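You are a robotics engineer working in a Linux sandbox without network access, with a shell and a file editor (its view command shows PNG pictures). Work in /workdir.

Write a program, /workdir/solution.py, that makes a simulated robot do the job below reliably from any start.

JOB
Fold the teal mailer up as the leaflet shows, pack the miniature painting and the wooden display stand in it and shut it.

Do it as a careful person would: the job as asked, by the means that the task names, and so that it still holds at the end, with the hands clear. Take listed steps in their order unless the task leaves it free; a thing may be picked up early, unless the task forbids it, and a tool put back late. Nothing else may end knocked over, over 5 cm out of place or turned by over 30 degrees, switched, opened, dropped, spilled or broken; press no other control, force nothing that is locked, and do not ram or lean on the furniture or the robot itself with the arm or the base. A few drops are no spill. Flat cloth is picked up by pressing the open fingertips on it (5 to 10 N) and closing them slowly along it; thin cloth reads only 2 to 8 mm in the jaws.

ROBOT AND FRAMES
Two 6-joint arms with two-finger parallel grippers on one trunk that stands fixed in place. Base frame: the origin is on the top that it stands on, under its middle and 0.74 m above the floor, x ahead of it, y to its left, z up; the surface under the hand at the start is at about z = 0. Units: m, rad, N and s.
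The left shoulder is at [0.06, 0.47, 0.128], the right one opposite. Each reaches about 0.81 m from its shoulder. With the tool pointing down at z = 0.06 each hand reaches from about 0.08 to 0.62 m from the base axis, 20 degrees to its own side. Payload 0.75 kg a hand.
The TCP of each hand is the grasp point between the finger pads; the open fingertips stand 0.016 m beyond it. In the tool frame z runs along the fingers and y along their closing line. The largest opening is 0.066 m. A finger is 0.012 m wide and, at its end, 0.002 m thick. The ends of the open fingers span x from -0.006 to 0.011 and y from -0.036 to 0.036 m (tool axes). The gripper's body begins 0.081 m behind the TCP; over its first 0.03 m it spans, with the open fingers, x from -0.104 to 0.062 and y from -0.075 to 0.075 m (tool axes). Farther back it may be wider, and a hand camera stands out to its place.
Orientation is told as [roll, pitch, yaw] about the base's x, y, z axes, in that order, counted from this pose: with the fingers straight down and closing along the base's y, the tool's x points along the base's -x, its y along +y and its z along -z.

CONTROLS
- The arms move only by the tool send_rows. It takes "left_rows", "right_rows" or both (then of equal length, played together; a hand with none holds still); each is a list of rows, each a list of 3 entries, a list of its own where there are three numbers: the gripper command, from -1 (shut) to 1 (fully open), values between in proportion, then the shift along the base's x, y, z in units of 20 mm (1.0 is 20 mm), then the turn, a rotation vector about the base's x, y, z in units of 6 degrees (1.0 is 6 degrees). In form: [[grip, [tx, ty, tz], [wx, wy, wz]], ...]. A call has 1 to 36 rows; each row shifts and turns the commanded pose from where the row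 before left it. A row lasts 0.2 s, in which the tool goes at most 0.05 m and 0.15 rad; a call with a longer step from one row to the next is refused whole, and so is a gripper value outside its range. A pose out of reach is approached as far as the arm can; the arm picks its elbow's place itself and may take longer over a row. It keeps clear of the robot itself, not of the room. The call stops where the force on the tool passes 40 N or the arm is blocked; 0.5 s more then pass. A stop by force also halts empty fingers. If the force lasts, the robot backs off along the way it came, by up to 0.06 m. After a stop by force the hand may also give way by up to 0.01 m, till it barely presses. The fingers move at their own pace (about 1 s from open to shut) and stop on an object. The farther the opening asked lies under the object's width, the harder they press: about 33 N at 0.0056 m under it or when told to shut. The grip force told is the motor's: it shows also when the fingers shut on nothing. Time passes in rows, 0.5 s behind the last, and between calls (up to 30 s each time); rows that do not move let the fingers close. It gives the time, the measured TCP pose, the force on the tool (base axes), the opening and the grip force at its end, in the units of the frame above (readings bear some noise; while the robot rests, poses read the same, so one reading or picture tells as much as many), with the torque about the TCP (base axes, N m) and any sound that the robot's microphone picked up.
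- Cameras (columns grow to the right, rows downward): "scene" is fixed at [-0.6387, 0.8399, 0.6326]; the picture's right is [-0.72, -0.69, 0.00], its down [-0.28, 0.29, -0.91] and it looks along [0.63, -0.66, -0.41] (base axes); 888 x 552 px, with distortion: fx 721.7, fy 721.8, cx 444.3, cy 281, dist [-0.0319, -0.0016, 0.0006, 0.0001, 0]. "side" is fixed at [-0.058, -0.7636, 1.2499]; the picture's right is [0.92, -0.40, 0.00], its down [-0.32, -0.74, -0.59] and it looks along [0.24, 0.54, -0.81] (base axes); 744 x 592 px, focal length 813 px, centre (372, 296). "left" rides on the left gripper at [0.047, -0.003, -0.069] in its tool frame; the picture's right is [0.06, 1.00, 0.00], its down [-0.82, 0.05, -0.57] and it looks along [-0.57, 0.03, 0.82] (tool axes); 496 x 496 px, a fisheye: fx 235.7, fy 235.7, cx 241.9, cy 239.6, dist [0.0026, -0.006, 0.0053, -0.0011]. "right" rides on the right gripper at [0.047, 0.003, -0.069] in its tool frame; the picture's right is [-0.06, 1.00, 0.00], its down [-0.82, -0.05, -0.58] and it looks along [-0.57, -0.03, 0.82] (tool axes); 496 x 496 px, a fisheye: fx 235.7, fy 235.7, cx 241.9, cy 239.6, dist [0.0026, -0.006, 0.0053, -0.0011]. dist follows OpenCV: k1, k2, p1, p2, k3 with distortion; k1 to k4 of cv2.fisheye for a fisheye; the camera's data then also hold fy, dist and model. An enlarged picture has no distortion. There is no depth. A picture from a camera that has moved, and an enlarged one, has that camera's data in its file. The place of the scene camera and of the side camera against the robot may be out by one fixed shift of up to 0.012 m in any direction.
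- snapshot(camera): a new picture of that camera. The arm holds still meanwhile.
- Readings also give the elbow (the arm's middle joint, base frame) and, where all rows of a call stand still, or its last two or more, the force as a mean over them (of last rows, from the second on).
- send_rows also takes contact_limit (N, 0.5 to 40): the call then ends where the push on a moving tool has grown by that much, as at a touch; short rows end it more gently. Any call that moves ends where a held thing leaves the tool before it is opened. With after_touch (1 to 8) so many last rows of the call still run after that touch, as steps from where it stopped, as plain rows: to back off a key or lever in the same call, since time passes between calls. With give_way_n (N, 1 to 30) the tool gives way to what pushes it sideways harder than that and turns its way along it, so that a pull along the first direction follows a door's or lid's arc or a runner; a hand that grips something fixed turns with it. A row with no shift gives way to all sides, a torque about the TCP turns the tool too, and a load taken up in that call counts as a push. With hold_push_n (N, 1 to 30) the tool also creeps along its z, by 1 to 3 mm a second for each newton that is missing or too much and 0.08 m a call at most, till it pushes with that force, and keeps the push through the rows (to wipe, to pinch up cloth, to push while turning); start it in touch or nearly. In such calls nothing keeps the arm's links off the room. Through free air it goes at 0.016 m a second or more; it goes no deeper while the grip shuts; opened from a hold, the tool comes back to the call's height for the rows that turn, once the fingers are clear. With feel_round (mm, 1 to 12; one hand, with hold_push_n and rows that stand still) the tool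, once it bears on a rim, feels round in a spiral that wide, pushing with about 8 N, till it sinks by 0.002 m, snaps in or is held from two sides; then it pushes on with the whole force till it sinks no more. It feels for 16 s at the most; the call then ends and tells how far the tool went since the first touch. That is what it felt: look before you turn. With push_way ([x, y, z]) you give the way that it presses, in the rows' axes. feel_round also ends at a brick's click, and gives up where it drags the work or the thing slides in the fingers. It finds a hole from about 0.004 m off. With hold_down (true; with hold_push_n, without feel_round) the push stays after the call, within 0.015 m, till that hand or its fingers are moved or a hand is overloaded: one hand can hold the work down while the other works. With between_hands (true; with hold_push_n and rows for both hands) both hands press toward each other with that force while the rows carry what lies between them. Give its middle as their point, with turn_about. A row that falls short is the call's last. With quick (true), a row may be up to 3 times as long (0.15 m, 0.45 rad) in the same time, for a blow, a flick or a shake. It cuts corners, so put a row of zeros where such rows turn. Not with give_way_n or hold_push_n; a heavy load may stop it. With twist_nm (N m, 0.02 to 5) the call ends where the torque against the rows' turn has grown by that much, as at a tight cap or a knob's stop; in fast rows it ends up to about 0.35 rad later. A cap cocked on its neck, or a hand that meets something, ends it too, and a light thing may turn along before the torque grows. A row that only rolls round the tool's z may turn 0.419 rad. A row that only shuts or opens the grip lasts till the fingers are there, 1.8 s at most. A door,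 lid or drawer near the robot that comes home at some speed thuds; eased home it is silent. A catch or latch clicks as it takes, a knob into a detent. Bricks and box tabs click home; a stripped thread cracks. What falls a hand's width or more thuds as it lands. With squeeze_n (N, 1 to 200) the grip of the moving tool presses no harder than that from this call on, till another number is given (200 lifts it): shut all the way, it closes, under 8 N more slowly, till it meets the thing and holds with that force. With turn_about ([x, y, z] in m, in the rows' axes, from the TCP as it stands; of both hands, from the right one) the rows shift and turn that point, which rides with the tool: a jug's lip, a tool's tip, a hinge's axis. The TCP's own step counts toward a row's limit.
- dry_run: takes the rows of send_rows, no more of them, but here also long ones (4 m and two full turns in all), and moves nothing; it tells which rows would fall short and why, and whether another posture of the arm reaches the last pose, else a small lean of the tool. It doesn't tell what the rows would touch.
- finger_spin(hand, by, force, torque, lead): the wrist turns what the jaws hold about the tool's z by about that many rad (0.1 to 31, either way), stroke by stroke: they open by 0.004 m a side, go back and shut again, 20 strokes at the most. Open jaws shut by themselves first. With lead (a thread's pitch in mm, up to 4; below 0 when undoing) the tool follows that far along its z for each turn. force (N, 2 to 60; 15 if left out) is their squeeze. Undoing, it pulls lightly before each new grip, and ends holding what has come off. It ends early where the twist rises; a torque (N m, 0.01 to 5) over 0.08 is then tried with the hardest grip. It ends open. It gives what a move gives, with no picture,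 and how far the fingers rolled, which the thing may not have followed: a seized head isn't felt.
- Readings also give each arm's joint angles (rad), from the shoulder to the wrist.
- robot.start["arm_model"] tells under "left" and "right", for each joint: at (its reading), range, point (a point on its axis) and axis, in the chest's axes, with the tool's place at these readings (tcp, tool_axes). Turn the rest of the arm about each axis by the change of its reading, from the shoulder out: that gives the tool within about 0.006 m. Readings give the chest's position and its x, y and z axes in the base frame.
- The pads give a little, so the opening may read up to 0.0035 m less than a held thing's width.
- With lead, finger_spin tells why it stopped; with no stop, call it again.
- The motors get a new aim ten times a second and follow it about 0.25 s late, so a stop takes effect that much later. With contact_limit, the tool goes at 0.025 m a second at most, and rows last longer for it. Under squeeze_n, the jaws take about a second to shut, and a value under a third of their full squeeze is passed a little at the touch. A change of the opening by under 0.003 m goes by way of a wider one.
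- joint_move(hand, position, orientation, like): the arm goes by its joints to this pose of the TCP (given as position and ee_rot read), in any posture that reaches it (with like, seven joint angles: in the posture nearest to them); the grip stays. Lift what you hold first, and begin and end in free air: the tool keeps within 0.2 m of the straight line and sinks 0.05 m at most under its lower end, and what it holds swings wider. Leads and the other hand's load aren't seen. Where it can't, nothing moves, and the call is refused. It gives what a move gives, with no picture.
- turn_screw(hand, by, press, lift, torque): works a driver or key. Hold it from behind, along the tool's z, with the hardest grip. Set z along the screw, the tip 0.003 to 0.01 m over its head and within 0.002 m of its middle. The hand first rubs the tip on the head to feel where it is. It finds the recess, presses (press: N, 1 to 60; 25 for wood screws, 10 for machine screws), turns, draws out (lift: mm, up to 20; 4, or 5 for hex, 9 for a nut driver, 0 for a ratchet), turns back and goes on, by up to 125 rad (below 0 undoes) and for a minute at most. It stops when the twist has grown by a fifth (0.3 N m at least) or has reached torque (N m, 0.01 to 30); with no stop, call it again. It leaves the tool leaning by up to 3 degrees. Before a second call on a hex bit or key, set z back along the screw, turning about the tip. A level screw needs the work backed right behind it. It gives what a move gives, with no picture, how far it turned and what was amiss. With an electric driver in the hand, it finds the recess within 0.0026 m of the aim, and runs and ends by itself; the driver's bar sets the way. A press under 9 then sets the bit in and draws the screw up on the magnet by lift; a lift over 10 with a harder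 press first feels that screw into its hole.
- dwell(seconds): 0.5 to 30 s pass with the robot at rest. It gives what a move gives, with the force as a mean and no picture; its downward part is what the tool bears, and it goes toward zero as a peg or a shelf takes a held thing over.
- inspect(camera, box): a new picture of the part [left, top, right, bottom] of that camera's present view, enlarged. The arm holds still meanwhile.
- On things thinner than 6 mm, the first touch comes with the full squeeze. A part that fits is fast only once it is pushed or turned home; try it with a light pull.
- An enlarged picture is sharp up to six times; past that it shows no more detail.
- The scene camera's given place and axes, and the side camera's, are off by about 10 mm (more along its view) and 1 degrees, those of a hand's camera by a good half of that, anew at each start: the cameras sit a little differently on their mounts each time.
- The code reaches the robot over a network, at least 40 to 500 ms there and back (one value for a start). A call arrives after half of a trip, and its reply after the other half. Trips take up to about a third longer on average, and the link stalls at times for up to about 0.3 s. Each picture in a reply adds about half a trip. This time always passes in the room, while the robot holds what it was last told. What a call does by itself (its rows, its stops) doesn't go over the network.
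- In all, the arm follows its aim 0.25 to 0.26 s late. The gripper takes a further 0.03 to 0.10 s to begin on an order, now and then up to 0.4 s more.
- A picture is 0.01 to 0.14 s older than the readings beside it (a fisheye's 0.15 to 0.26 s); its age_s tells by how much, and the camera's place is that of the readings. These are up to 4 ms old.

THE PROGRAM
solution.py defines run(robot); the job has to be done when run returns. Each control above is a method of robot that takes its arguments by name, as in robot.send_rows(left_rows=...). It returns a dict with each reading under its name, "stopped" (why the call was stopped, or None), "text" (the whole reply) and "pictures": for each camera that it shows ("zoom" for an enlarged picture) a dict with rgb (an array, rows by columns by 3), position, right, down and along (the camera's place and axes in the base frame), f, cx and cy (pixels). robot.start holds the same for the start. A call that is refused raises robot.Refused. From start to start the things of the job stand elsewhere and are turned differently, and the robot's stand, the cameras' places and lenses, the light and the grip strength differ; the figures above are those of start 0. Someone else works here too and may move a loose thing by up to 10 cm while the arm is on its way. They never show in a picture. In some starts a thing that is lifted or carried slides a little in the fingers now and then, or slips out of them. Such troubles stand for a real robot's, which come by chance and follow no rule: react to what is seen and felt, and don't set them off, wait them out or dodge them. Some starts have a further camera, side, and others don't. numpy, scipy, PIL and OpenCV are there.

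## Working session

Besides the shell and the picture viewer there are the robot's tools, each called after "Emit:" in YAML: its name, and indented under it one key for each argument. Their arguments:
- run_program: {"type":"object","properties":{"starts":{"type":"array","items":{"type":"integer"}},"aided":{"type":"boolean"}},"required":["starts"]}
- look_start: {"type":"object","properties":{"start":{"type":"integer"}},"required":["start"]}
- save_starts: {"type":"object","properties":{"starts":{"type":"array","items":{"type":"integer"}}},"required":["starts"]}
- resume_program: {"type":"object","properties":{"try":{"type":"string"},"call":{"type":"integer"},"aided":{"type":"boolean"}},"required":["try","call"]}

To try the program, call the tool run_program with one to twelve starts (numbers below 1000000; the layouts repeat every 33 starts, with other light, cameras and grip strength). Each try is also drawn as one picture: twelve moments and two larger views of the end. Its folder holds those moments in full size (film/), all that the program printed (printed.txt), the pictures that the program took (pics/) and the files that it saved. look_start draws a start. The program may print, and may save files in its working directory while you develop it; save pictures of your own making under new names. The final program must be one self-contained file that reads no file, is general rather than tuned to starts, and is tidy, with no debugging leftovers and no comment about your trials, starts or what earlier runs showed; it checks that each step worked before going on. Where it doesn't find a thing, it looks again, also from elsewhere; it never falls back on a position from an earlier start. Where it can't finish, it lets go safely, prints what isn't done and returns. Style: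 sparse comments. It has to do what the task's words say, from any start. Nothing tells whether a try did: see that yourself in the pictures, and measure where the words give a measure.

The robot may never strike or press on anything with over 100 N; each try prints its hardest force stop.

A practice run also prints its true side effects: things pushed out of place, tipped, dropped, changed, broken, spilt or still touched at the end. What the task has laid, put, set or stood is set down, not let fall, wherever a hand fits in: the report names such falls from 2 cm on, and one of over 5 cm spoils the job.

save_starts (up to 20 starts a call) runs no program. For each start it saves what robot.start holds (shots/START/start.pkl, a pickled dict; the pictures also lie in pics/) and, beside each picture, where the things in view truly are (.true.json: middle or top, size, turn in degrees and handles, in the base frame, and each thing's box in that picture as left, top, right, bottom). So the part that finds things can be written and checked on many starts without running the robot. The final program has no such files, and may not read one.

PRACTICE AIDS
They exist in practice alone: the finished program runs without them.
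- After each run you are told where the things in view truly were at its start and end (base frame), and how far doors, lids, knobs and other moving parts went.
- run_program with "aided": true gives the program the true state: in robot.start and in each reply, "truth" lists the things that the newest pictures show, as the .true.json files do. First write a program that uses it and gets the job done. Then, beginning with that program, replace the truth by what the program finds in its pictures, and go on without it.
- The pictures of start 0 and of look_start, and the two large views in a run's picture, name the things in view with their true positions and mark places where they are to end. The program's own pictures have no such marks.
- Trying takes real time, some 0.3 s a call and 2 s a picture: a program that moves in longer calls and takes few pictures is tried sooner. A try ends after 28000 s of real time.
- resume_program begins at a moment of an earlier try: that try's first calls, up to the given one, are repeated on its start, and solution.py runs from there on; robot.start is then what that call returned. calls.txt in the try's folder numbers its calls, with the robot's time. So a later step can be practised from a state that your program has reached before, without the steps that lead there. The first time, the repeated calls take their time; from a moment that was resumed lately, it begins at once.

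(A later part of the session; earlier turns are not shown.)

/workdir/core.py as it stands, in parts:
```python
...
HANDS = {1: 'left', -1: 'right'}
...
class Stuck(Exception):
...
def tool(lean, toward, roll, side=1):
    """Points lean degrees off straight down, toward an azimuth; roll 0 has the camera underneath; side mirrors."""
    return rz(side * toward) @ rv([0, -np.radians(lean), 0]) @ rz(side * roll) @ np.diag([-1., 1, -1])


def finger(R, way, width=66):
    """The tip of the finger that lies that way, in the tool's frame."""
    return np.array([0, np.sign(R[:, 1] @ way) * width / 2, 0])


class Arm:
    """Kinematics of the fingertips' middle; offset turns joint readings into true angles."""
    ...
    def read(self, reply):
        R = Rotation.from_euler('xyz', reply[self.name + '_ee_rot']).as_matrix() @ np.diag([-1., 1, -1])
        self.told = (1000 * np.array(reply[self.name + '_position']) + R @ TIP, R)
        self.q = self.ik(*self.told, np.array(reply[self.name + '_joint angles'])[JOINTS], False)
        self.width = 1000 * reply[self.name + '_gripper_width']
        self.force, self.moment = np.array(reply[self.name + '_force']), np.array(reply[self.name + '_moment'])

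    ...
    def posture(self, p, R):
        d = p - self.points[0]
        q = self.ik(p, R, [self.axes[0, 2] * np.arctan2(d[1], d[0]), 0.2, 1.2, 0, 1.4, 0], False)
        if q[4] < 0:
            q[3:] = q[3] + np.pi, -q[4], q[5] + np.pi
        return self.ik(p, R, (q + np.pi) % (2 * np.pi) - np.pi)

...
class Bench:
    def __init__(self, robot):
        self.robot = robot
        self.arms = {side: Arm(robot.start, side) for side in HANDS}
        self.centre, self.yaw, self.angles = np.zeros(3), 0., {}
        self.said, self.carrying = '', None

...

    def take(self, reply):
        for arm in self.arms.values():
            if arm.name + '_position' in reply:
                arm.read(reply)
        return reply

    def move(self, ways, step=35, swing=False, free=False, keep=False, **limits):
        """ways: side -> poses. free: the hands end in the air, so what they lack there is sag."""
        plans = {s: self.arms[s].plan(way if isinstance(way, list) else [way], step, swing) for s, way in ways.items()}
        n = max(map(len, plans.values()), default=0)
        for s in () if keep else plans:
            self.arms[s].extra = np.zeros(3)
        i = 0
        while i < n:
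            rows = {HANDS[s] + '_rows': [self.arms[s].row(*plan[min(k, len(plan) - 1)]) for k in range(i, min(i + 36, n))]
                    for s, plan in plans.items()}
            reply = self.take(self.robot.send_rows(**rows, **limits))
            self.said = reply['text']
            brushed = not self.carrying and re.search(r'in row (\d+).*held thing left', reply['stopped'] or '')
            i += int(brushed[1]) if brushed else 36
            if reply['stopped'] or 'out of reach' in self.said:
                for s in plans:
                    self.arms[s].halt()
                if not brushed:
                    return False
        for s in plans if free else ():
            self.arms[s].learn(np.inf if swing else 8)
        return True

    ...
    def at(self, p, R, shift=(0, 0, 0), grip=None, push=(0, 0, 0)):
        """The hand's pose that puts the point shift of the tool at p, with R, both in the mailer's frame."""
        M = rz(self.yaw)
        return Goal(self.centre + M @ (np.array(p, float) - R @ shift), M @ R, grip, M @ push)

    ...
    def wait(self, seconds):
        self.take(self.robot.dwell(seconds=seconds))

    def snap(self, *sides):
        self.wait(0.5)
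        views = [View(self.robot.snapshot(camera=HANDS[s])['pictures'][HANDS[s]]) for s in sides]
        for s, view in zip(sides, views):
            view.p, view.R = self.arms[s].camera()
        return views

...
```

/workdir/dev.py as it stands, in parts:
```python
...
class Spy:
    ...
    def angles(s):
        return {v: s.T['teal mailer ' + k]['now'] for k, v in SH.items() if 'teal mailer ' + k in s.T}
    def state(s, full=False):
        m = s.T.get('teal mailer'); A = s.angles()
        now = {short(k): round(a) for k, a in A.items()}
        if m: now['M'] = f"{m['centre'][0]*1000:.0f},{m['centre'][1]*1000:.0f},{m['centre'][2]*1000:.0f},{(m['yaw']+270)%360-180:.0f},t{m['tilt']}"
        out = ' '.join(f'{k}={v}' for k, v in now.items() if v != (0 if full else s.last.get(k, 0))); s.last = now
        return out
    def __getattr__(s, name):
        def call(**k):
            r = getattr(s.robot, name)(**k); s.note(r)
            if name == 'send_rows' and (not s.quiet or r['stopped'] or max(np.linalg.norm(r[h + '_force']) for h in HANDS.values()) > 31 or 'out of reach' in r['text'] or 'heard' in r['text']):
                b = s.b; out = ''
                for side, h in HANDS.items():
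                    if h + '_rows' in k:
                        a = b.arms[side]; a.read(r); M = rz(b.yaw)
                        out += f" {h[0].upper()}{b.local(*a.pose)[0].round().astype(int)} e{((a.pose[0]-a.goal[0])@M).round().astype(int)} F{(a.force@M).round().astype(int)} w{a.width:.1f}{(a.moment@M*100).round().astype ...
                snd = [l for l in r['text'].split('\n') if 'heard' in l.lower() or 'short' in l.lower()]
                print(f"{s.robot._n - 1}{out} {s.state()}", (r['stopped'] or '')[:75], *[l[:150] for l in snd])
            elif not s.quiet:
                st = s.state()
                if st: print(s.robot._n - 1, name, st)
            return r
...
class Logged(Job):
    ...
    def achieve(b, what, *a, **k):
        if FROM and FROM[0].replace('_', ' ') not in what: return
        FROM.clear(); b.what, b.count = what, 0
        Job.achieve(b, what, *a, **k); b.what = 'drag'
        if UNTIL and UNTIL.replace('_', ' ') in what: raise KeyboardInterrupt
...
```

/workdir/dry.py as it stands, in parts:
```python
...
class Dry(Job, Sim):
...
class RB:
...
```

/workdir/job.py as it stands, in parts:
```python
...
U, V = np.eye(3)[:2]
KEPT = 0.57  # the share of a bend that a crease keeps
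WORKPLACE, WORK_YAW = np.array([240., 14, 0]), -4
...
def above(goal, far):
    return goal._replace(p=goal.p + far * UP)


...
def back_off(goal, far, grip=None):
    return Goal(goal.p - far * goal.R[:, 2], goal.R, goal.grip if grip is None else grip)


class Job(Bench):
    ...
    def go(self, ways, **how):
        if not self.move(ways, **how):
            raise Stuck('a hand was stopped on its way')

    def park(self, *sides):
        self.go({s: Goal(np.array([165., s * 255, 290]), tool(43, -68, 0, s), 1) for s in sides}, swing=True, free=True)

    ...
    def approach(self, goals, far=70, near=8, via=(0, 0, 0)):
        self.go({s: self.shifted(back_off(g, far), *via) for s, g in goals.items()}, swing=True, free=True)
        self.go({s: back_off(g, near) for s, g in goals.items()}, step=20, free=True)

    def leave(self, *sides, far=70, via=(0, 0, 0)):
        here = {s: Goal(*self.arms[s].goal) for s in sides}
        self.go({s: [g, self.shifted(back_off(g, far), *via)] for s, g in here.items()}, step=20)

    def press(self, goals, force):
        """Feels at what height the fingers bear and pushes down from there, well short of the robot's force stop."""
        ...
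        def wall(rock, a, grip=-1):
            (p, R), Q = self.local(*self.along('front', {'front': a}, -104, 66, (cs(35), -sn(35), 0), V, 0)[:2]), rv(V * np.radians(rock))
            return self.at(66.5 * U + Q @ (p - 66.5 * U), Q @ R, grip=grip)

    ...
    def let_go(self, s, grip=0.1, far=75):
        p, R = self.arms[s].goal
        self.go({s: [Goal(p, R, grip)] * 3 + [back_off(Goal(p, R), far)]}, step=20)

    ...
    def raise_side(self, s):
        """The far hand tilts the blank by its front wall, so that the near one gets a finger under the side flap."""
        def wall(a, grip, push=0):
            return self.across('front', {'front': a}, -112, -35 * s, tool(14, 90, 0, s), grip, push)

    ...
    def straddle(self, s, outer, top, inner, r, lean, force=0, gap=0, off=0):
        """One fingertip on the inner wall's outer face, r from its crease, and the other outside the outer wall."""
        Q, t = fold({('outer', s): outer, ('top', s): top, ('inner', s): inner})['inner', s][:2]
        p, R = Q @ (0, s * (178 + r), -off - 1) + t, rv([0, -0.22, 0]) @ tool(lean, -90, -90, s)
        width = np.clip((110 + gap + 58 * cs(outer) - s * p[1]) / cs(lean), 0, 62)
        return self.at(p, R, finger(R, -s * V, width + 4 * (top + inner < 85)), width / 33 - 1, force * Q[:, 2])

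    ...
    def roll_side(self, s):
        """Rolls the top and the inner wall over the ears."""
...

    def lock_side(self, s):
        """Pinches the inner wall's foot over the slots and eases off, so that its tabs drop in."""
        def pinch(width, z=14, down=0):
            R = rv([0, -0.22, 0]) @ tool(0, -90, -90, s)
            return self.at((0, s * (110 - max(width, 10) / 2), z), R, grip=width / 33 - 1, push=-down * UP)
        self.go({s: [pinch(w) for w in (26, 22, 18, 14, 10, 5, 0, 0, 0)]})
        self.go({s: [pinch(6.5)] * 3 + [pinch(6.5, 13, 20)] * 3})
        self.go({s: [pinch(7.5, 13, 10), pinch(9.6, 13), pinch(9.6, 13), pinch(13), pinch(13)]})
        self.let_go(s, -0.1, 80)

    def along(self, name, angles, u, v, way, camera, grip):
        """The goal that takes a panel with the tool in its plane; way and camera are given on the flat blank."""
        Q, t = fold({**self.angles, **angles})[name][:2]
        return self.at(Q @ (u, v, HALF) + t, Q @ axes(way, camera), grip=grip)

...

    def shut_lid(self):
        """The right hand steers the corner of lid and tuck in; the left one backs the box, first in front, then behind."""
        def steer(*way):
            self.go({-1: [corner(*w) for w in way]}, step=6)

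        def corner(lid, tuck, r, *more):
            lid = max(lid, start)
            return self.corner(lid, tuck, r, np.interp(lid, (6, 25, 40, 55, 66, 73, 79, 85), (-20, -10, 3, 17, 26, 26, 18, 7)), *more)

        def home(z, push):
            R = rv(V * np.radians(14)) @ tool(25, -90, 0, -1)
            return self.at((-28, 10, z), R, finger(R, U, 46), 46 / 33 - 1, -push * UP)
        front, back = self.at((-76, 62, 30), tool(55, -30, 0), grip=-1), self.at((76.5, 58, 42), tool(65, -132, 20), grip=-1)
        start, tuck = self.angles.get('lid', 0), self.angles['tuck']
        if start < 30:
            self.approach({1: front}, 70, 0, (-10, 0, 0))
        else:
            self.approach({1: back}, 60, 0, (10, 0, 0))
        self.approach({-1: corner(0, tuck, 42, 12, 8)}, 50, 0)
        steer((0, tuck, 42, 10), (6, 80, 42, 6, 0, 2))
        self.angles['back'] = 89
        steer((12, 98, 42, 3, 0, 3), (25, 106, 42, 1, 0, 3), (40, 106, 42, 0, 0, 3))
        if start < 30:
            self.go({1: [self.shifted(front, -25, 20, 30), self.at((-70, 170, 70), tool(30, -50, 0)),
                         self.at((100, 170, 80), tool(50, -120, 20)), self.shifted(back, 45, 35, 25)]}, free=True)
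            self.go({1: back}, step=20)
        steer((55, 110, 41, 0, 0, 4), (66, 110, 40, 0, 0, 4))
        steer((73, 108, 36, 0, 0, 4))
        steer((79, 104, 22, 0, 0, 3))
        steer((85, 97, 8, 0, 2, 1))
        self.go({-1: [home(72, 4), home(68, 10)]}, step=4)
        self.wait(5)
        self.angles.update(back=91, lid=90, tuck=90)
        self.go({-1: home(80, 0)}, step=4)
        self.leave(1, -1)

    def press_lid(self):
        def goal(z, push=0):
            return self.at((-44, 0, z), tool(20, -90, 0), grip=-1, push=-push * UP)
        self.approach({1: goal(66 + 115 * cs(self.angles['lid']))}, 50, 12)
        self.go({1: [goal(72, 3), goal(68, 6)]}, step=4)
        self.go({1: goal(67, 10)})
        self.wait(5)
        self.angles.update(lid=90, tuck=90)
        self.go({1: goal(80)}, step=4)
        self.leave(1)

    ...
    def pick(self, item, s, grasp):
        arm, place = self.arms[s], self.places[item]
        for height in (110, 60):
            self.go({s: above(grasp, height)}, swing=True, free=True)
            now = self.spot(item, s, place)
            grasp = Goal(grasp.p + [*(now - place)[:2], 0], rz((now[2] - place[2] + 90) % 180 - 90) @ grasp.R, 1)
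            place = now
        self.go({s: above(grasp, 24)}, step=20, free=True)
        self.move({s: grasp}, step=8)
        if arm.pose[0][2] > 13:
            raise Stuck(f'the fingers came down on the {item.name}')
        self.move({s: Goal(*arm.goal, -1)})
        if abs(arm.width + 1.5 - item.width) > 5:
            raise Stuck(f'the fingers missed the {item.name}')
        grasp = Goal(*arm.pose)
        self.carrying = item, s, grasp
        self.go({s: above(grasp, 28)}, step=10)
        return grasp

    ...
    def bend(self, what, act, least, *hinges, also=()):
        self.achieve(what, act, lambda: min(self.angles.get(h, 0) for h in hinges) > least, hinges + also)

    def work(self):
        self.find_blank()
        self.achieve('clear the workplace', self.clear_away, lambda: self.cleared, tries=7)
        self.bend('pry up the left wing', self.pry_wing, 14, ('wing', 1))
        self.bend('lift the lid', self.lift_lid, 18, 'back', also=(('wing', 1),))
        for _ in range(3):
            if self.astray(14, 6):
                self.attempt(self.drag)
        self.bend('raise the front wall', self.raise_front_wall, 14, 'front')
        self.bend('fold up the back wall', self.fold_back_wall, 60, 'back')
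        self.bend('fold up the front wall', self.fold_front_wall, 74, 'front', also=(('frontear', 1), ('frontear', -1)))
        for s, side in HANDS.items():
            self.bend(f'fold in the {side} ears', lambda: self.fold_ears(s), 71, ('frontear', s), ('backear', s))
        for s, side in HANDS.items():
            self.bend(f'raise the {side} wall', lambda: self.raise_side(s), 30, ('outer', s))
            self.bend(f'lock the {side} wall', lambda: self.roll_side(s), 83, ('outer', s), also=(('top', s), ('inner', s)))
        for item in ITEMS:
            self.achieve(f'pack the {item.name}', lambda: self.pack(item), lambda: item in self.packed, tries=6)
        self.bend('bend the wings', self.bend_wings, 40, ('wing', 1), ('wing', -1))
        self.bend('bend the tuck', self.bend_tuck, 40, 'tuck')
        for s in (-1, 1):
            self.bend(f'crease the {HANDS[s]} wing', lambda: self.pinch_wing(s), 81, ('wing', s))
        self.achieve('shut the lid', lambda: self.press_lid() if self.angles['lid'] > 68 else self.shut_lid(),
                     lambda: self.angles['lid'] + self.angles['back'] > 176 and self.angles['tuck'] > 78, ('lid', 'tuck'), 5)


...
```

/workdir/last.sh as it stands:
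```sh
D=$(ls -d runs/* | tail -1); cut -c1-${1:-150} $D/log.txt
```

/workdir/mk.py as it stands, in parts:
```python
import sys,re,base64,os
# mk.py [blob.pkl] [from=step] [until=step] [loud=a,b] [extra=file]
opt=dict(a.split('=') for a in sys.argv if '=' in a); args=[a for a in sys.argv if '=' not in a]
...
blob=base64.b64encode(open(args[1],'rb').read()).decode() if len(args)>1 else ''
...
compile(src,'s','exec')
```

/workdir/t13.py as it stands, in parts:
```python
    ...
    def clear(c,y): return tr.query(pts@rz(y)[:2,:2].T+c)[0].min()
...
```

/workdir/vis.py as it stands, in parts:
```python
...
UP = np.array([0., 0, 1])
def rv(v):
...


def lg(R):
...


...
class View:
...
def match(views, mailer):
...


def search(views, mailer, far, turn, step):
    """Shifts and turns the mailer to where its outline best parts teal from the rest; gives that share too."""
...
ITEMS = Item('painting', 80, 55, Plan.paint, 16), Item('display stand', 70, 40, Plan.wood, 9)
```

View /tmp/a.png

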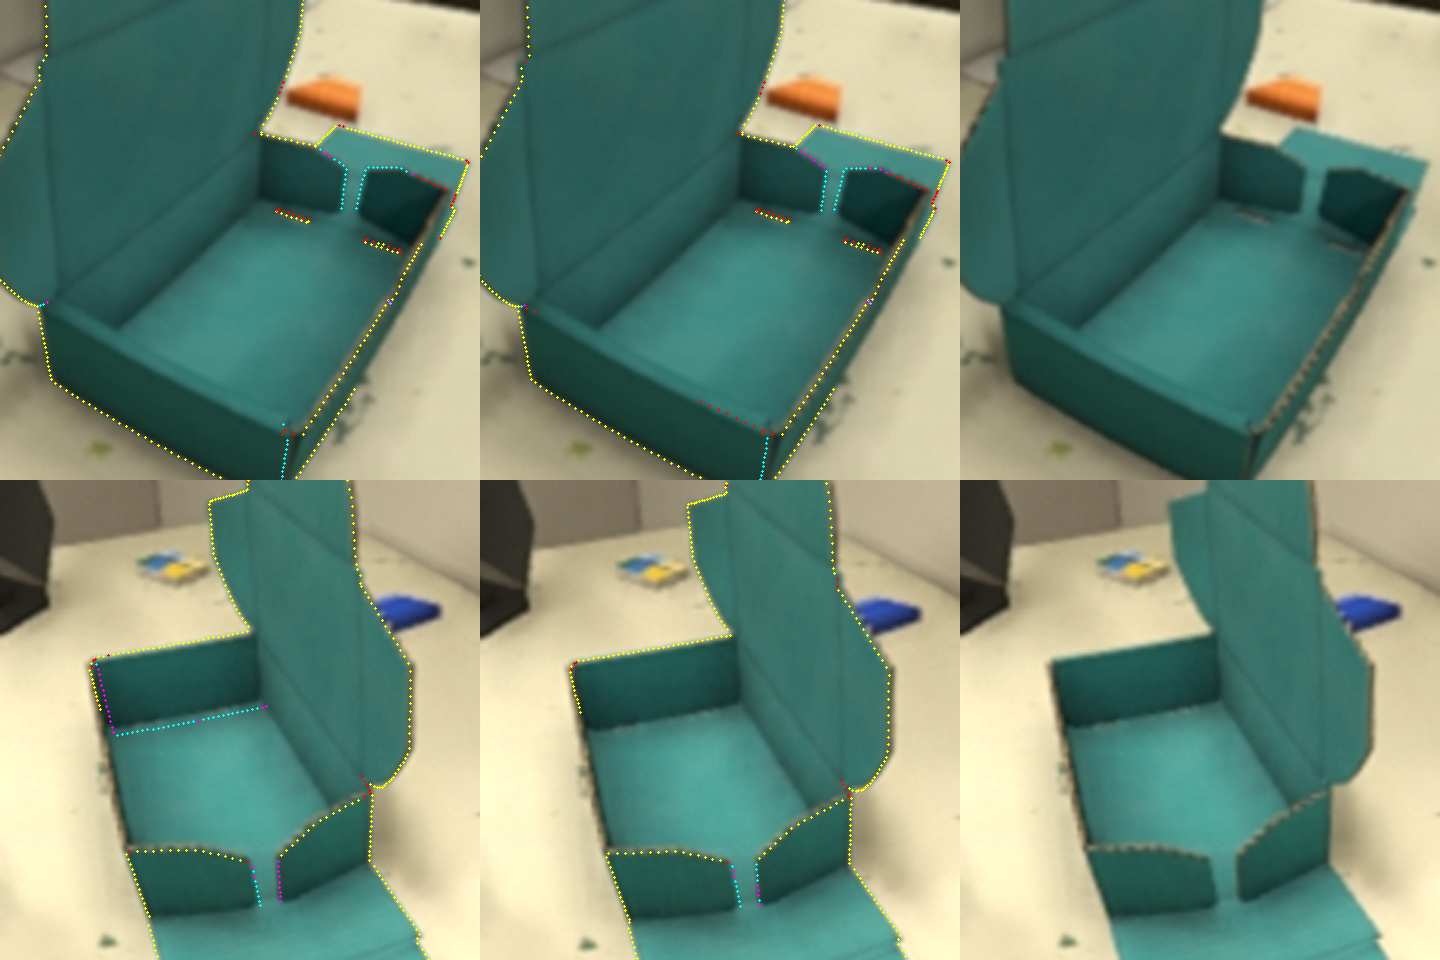

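```bash
cd /workdir; cp job.py job_old3.py; python3 - <<'E'
s=open('job.py').read()
# shut: ridge hold
a=s.index('    def shut_lid(self):'); b=s.index('    def press_lid(self):')
s=s[:a]+'''    def shut_lid(self):
        """The right hand steers the corner of lid and tuck in while the left one holds the box down by its side wall."""
        def steer(*way):
            self.go({-1: [corner(*w) for w in way]}, step=6)

        def corner(lid, tuck, r, *more):
            lid = max(lid, start)
            return self.corner(lid, tuck, r, np.interp(lid, (6, 25, 40, 55, 66, 73, 79, 85), (-20, -10, 3, 17, 26, 26, 18, 7)), *more)

        def home(z, push):
            R = rv(V * np.radians(14)) @ tool(25, -90, 0, -1)
            return self.at((-28, 10, z), R, finger(R, U, 46), 46 / 33 - 1, -push * UP)
        start, tuck = self.angles.get('lid', 0), self.angles['tuck']
        self.press_ridge(1, 104, tool(45, -90, -90), 18)
        self.approach({-1: corner(0, tuck, 42, 12, 8)}, 50, 0)
        steer((0, tuck, 42, 10), (6, 80, 42, 6, 0, 2))
        self.angles['back'] = 89
        steer((12, 98, 42, 3, 0, 3), (25, 106, 42, 1, 0, 3), (40, 106, 42, 0, 0, 3))
        steer((55, 110, 41, 0, 0, 4), (66, 110, 40, 0, 0, 4))
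        steer((73, 108, 36, 0, 0, 4))
        steer((79, 104, 22, 0, 0, 3))
        steer((85, 97, 8, 0, 2, 1))
        self.go({-1: [home(72, 4), home(68, 10)]}, step=4)
        self.wait(5)
        self.angles.update(back=91, lid=90, tuck=90)
        self.go({-1: home(80, 0)}, step=4)
        self.leave(1, -1)

'''+s[b:]
old=s[s.index('    def lock_side(self, s):'):s.index('    def along(self')]
new='''    def pinch(self, s, width, z=14, down=0):
        return self.at((0, s * (110 - max(width, 10) / 2), z), TILT @ tool(0, -90, -90, s), grip=width / 33 - 1, push=-down * UP)

    def lock_side(self, s):
        """Pinches the inner wall's foot over the slots and eases off, so that its tabs drop in."""
        self.go({s: [self.pinch(s, w) for w in (26, 22, 18, 14, 10, 5, 0, 0, 0)]})
        self.go({s: [self.pinch(s, 6.5)] * 3 + [self.pinch(s, 6.5, 13, 20)] * 3})
        self.go({s: [self.pinch(s, *w) for w in ((7.5, 13, 10), (9.6, 13), (9.6, 13), (13,), (13,))]})
        self.let_go(s, -0.1, 80)

    def press_ridge(self, s, v, R, force):
        """Presses shut fingers on the top of a side wall."""
        goal = self.at((0, s * v, 66 + 2.5 * abs(R[2, 1])), R, grip=-1)
        self.approach({s: goal}, 50, 0, )
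        self.press({s: goal}, force)
        if self.arms[s].pose[0][2] < 60:
            raise Stuck('the fingers missed the side wall')

    def seat_tabs(self, s, clicks):
        self.press_ridge(s, 102.5, TILT @ tool(0, -90, -90, s), 14)
        self.wait(1)
        self.leave(s, far=25)
        if self.clicks < clicks:
            self.go({s: [self.pinch(s, 46, 85)._replace(p=self.pinch(s, 26, 85).p), self.pinch(s, 46, 60), self.pinch(s, 40)]}, step=12)
            self.lock_side(s)

'''
s=s.replace(old,new)
s=s.replace("rv([0, -0.22, 0]) @","TILT @").replace("KEPT = 0.57","TILT = rv([0, -0.22, 0])  # leans a hand away from the standing lid\nKEPT = 0.57")
s=s.replace("""        self.approach({s: goal}, 50, 0, )
""","""        self.approach({s: above(goal, 8)}, 50, 0)
""")
old=s[s.index("            self.bend(f'raise the {side} wall'"):s.index("        for item in ITEMS:\n            self.achieve(f'pack")]
new="""            clicks = self.clicks + 2
            self.bend(f'raise the {side} wall', lambda: self.raise_side(s), 30, ('outer', s))
            self.bend(f'roll in the {side} wall', lambda: self.roll_side(s), 83, ('outer', s), also=(('top', s), ('inner', s)))
            self.angles.update({('top', s): 81, ('inner', s): 98})
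            with suppress(Stuck):
                self.achieve(f'seat the {side} tabs', lambda: self.seat_tabs(s, clicks), lambda: self.clicks >= clicks, tries=3)
"""
s=s.replace(old,new)
s=s.replace("self.move({s: grasp}, step=8)","self.move({s: grasp}, step=8, contact_limit=22)")
open('job.py','w').write(s)
s=open('core.py').read()
s=s.replace("self.said, self.carrying = '', None","self.clicks, self.carrying = 0, None")
s=s.replace("""    def take(self, reply):
""","""    def take(self, reply):
        self.clicks += reply['text'].count('click')
""")
s=s.replace("            self.said = reply['text']\n","").replace("'out of reach' in self.said","'out of reach' in reply['text']")
s=s.replace("View(self.robot.snapshot(camera=HANDS[s])['pictures']","View(self.take(self.robot.snapshot(camera=HANDS[s]))['pictures']")
open('core.py','w').write(s)
s=open('dev.py').read()
s=s.replace("""            elif not s.quiet:""","""            elif 'click' in r['text']: print(s.robot._n - 1, name, s.state(), r['text'].count('click'), 'clicks')
            elif not s.quiet:""")
open('dev.py','w').write(s)
E
cat > d18.py <<'E'
from dry import *
class D2(Dry):
    def corner(s, lid, tuck, *a):
        s.pending = dict(lid=lid, tuck=tuck); return Dry.corner(s, lid, tuck, *a)
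    def move(s, ways, **k):
        if -1 in ways and getattr(s, 'pending', None) and not k.get('free'): s.angles.update(s.pending)
        r = Dry.move(s, ways, **k)
        for w, d in s.log.items():
            x = sorted((round(v), k) for k, v in d.items() if v < 10 and (k[0] == 'L' or 'other' in k or not hasattr(s, 'pending')))
            if x: print('    ', list(ways), s.angles.get('lid'), x[:3])
        s.log.clear()
        return r
for pose in [(240, 14, -4), (238, 48, -4), (220, 0, -12), (255, 30, 5)]:
    b = D2(*pose); b.robot = RB(); b.every = 2; b.checking = False; b.park(1, -1); b.checking = True; b.clicks = 0
    b.angles = {'back': 89, 'front': 89, ('wing', 1): 25}; print(pose)
    for s in (1, -1): b.angles.update({('outer', s): 90, ('top', s): 81, ('inner', s): 98, ('frontear', s): 90, ('backear', s): 90})
    for s in (1, -1): b.seat_tabs(s, 2); b.park(s)
    b.angles.update({('wing', 1): 89, ('wing', -1): 89, 'tuck': 56}); print('  shut')
    b.shut_lid(); b.park(1, -1)
E
python3 d18.py
```

```text
(240, 14, -4)
     [1] None [(9, "L fish ('wing', 1)")]
     [1] None [(9, "L fish ('wing', 1)")]
     [1] None [(9, "L fish ('wing', 1)")]
     [1] None [(10, "L fish ('wing', 1)")]
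  shut
     [1] None [(1, 'L joint')]
     [1] None [(3, 'L joint')]
     [1] None [(7, 'L joint')]
     [1] None [(9, 'L joint')]
     [-1] None [(1, "L tip-1 ('outer', 1)"), (1, "L tip-1 ('top', 1)"), (2, "L tip+1 ('inner', 1)")]
     [-1] None [(9, 'L joint')]
     [-1] 6 [(9, 'L joint')]
     [-1] 40 [(9, 'L joint')]
     [-1] 66 [(9, 'L joint')]
     [-1] 73 [(9, 'L joint')]
     [-1] 79 [(9, 'L joint')]
     [-1] 85 [(9, 'L joint')]
     [-1] 85 [(9, 'L joint')]
     [-1] 85 [(9, 'L joint')]
     [1, -1] 85 [(1, 'L joint')]
(238, 48, -4)
     [1] None [(9, "L fish ('wing', 1)")]
     [1] None [(9, "L fish ('wing', 1)")]
     [1] None [(9, "L fish ('wing', 1)")]
     [1] None [(10, "L fish ('wing', 1)")]
  shut
     [1] None [(1, 'L joint')]
     [1] None [(4, 'L joint')]
     [-1] None [(1, "L tip-1 ('outer', 1)"), (1, "L tip-1 ('top', 1)"), (2, "L tip+1 ('inner', 1)")]
     [1, -1] 85 [(1, 'L joint')]
(220, 0, -12)
     [1] None [(9, "L fish ('wing', 1)")]
     [1] None [(9, "L fish ('wing', 1)")]
     [1] None [(9, "L fish ('wing', 1)")]
     [1] None [(10, "L fish ('wing', 1)")]
  shut
     [1] None [(2, 'L joint')]
     [1] None [(4, 'L joint')]
     [1] None [(9, 'L joint')]
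     [-1] None [(1, "L tip-1 ('outer', 1)"), (1, "L tip-1 ('top', 1)"), (2, "L tip+1 ('inner', 1)")]
     [1, -1] 85 [(2, 'L joint')]
     [1, -1] 85 [(8, 'L joint')]
(255, 30, 5)
     [1] None [(9, "L fish ('wing', 1)")]
     [1] None [(9, "L fish ('wing', 1)")]
     [1] None [(9, "L fish ('wing', 1)")]
     [1] None [(10, "L fish ('wing', 1)")]
  shut
     [1] None [(1, 'L joint')]
     [1] None [(1, 'L joint')]
     [1] None [(1, 'L joint')]
     [1] None [(1, 'L joint')]
     [-1] None [(1, 'L joint'), (1, "L tip-1 ('outer', 1)"), (1, "L tip-1 ('top', 1)")]
     [-1] None [(1, 'L joint')]
     [-1] 6 [(1, 'L joint')]
     [-1] 40 [(1, 'L joint')]
     [-1] 66 [(1, 'L joint')]
     [-1] 73 [(1, 'L joint')]
     [-1] 79 [(1, 'L joint')]
     [-1] 85 [(1, 'L joint')]
     [-1] 85 [(1, 'L joint')]
     [-1] 85 [(1, 'L joint')]
     [1, -1] 85 [(1, 'L joint')]
```

```bash
cd /workdir; cat > d20.py <<'E'
from dry import *
for t in [(45,-90,-90),(45,-90,90),(45,-105,-90),(45,-105,90),(40,-90,-90),(40,-110,-90),(40,-110,90)]:
    print(t, end=' ')
    for pose in [(240, 14, -4), (238, 48, -4), (220, 50, -12), (255, 30, 5)]:
        b = Dry(*pose); a = b.arms[1]; g = b.at((0,104,68), tool(*t))
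        print(a.posture(*g[:2])[2:].round(1), a.posture(*back_off(g,60)[:2])[2:].round(1), end=' | ')
    print()
E
python3 d20.py
```

```text
(45, -90, -90) [2.3 1.2 0.6 2.9] [2.4 1.1 0.7 3. ] | [2.4 1.2 0.6 2.8] [2.4 1.  0.8 3. ] | [2.4 1.1 0.8 2.7] [2.4 1.  0.9 2.9] | [2.4 1.3 0.5 2.9] [ 2.4  0.9  0.6 -3. ] | 
(45, -90, 90) [ 2.3  1.2  0.6 -0.3] [ 2.3  1.   0.8 -0.1] | [ 2.4  1.2  0.7 -0.3] [ 2.4  1.   0.8 -0.2] | [ 2.3  1.1  0.8 -0.4] [ 2.3  1.   1.  -0.3] | [ 2.4  1.3  0.5 -0.2] [2.4 1.  0.6 0. ] | 
(45, -105, -90) [2.2 1.1 0.8 2.8] [2.2 1.  1.  2.8] | [2.3 1.1 0.9 2.7] [2.3 0.9 1.1 2.8] | [2.2 1.  1.  2.6] [2.2 0.9 1.2 2.7] | [2.3 1.2 0.7 2.8] [2.3 1.  0.9 2.9] | 
(45, -105, 90) [ 2.2  1.1  0.8 -0.4] [ 2.2  0.9  1.  -0.3] | [ 2.3  1.1  0.9 -0.4] [ 2.2  0.9  1.1 -0.4] | [ 2.2  1.   1.  -0.5] [ 2.2  0.9  1.2 -0.4] | [ 2.3  1.2  0.7 -0.3] [ 2.3  1.   0.9 -0.2] | 
(40, -90, -90) [2.3 1.1 0.6 3. ] [ 2.3  0.8  0.7 -3. ] | [2.4 1.1 0.6 3. ] [ 2.3  0.8  0.8 -3. ] | [2.3 1.  0.7 2.9] [2.3 0.9 0.9 3. ] | [ 2.4  1.   0.4 -3. ] [ 2.4  0.8  0.6 -2.9] | 
(40, -110, -90) [2.1 0.9 0.9 2.9] [2.1 0.8 1.  2.9] | [2.2 0.9 0.9 2.8] [2.2 0.8 1.1 2.9] | [2.2 0.9 1.  2.7] [2.1 0.8 1.2 2.8] | [2.2 1.  0.8 2.9] [2.2 0.9 0.9 3. ] | 
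(40, -110, 90) [ 2.1  0.9  0.9 -0.3] [ 2.1  0.8  1.1 -0.2] | [ 2.2  0.9  0.9 -0.3] [ 2.1  0.8  1.1 -0.3] | [ 2.1  0.9  1.  -0.4] [ 2.1  0.8  1.2 -0.4] | [ 2.2  1.   0.8 -0.2] [ 2.2  0.8  0.9 -0.1] | 
```

```bash
cd /workdir; sed -i 's/self.press_ridge(1, 104, tool(45, -90, -90), 18)/self.press_ridge(1, 104, tool(45, -90, 90), 18)/' job.py; python3 d18.py | grep -v "L fish"; python3 mk.py runs/078_start20/s447.pkl from=shut loud=shut
```

```text
(240, 14, -4)
  shut
     [-1] None [(1, "L tip+1 ('outer', 1)"), (1, "L tip+1 ('top', 1)"), (2, "L tip+1 ('inner', 1)")]
(238, 48, -4)
  shut
     [-1] None [(1, "L tip+1 ('outer', 1)"), (1, "L tip+1 ('top', 1)"), (2, "L tip+1 ('inner', 1)")]
(220, 0, -12)
  shut
     [-1] None [(1, "L tip+1 ('outer', 1)"), (1, "L tip+1 ('top', 1)"), (2, "L tip+1 ('inner', 1)")]
(255, 30, 5)
  shut
     [-1] None [(1, "L tip+1 ('outer', 1)"), (1, "L tip+1 ('top', 1)"), (2, "L tip+1 ('inner', 1)")]
```

Emit:
resume_program:
  try: "078_start20"
  call: 447
  aided: true

```text
start 20: the program crashed; ended at 944 s after 0 calls; force stops 1, the hardest at 41 N; side effects: none; picture: runs/079_start20/film.png
truly, at the start (base frame, m): teal mailer middle [0.17, -0.038, 0.002], turned -74.0 degrees; miniature painting middle [0.236, 0.222, 0.008], turned -22.0 degrees; teal mailer inside top [0.174, -0.037, 0.003], turned -74.0 degrees; wooden display stand middle [0.076, -0.289, 0.008], turned -6.0 degrees; teal mailer lid middle [0.357, 0.017, 0.002], turned to -0.0 degrees (shut 90.0, open 0.0); teal mailer tuck flap middle [0.446, 0.043, 0.002], turned to -0.0 degrees (shut 90.0, open 0.0); teal mailer left lid wing middle [0.324, 0.133, 0.002], turned to 0.0 degrees (shut 90.0, open 0.0); teal mailer back wall middle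 [0.264, -0.01, 0.002], turned to -0.0 degrees (shut 90.0, open 0.0); teal mailer right lid wing middle [0.392, -0.099, 0.002], turned to 0.0 degrees (shut 90.0, open 0.0); teal mailer left back ear middle [0.225, 0.119, 0.002], turned to 0.0 degrees (shut 90.0, open 0.0); teal mailer right back ear middle [0.301, -0.14, 0.002], turned to 0.0 degrees (shut 90.0, open 0.0); blue colour block middle [0.538, 0.12, 0.008], turned -177.0 degrees; teal mailer right wall top middle [0.219, -0.206, 0.002], turned to 0.0 degrees (shut 90.0, open 0.0); teal mailer right inner wall middle [0.228, -0.239, 0.002], turned to 0.0 degrees (shut 90.0, open 0.0); teal mailer right outer wall middle [0.209, -0.172, 0.002], turned to 0.0 degrees (shut 90.0, open 0.0); teal mailer left outer wall middle [0.131, 0.096, 0.002], turned to 0.0 degrees (shut 90.0, open 0.0)
truly, at the end (base frame, m): teal mailer middle [0.236, 0.005, 0.002], turned -88.0 degrees; miniature painting middle [0.351, 0.316, 0.008], turned -38.0 degrees; teal mailer inside top [0.24, 0.005, 0.003], turned -88.0 degrees; wooden display stand middle [0.256, -0.022, 0.011], turned 176.0 degrees; teal mailer left inner wall middle [0.229, 0.214, 0.002], turned to -0.0 degrees (shut 90.0, open 0.0); teal mailer right inner wall middle [0.242, -0.204, 0.002], turned to -0.0 degrees (shut 90.0, open 0.0); teal mailer left wall top middle [0.23, 0.18, 0.002], turned to -0.0 degrees (shut 90.0, open 0.0); teal mailer right wall top middle [0.241, -0.17, 0.002], turned to -0.0 degrees (shut 90.0, open 0.0); teal mailer right front ear middle [0.143, -0.133, 0.002], turned to 0.0 degrees (shut 90.0, open 0.0); teal mailer left outer wall middle [0.231, 0.145, 0.002], turned to 0.0 degrees (shut 90.0, open 0.0); teal mailer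 right outer wall middle [0.24, -0.135, 0.002], turned to 0.0 degrees (shut 90.0, open 0.0); teal mailer left lid wing middle [0.404, 0.129, 0.077], turned to 27.7 degrees (shut 90.0, open 0.0); teal mailer left front ear middle [0.134, 0.137, 0.002], turned to 0.3 degrees (shut 90.0, open 0.0); teal mailer left back ear middle [0.323, 0.143, 0.017], turned to 0.1 degrees (shut 90.0, open 0.0); orange colour block middle [0.338, -0.34, 0.008], turned -7.0 degrees; teal mailer right back ear middle [0.332, -0.127, 0.017], turned to 0.0 degrees (shut 90.0, open 0.0)
truly, parts that move: teal mailer lid turns from 90 (shut) to 0 (open) degrees: -0 at the start, -0.8 to 7.9 on the way, -0.8 at the end; teal mailer tuck flap turns from 90 (shut) to 0 (open) degrees: -0 at the start, -0 to 0.3 on the way, 0.2 at the end; teal mailer left lid wing turns from 90 (shut) to 0 (open) degrees: 0 at the start, 0 to 53.6 on the way, 27.7 at the end; teal mailer back wall turns from 90 (shut) to 0 (open) degrees: -0 at the start, -0.1 to 79.6 on the way, 31.1 at the end; teal mailer right lid wing turns from 90 (shut) to 0 (open) degrees: 0 at the start, 0 to 0 on the way, 0 at the end; teal mailer left back ear turns from 90 (shut) to 0 (open) degrees: 0 at the start, 0 to 0.1 on the way, 0.1 at the end; teal mailer right back ear turns from 90 (shut) to 0 (open) degrees: 0 at the start, 0 to 0 on the way, 0 at the end; teal mailer right wall top turns from 90 (shut) to 0 (open) degrees: 0 at the start, 0 to 0 on the way, -0 at the end
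Traceback (most recent call last):
  File "solution.py", line 1485, in run
    b = spy.b = load(spy) if BLOB else Logged(spy)
                ~~~~^^^^^
  File "solution.py", line 1429, in load
    d, arms, T = pickle.loads(base64.b64decode(BLOB)); b = Logged(robot); b.__dict__.update(d)
                                                           ~~~~~~^^^^^^^
  File "solution.py", line 713, in __init__
    super().__init__(robot)
    ~~~~~~~~~~~~~~~~^^^^^^^
  File "solution.py", line 576, in __init__
    self.arms = {side: Arm(robot.start, side) for side in HANDS}
                       ~~~^^^^^^^^^^^^^^^^^^^
  File "solution.py", line 457, in __init__
    view = View(start['pictures'][self.name])
                ~~~~~~~~~~~~~~~~~^^^^^^^^^^^
KeyError: 'left'
```

```bash
cd /workdir; bash last.sh 190
```

```text
(no output)
```

```bash
cd /workdir; python3 - <<'E'
s=open('dev.py').read()
s=s.replace("b = Logged(robot); b.__dict__.update(d)","b = Logged.__new__(Logged); b.__dict__.update(d, robot=robot, arms={s: Arm.__new__(Arm) for s in HANDS}, carrying=None, places={}, views=[])")
open('dev.py','w').write(s)
E
cat > lg.sh <<'E'
# lg.sh run : the lines that tell of trouble
for d in runs/$1_*; do echo "== $d"; python3 - $d <<'P'
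import sys,re
last=None; L=open(sys.argv[1]+'/log.txt').read().split('\n'); prev=''; n=0
steps=[l.split('@')[0] for l in L if l.startswith('>')]
for l in L:
    l=l.rstrip()
    if l.startswith('>'):
        k=l.split('@')[0]; rep=steps.count(k)>1 and k not in('> drag ','> clear the workplace ')
        if rep or 'ERR' in l or 'seat' in k or 'slide' in k or re.search(r' m0\.[0-6]',l): print(l[:170])
    elif re.match(r'\d+ ',l):
        if 'stopped' in l and 'held thing' not in l or 'reach' in l: print(l[:200])
    elif l.startswith('  survey') or l.startswith('  spot') or l.startswith('  packed') or not l: pass
    else: print(l[:170] if not l.startswith('DONE') else re.sub(r' (l|r)(fe|be|o)=90','',l))
P
done
E
python3 mk.py loud=shut,again,seat
```

```text
(no output)
```

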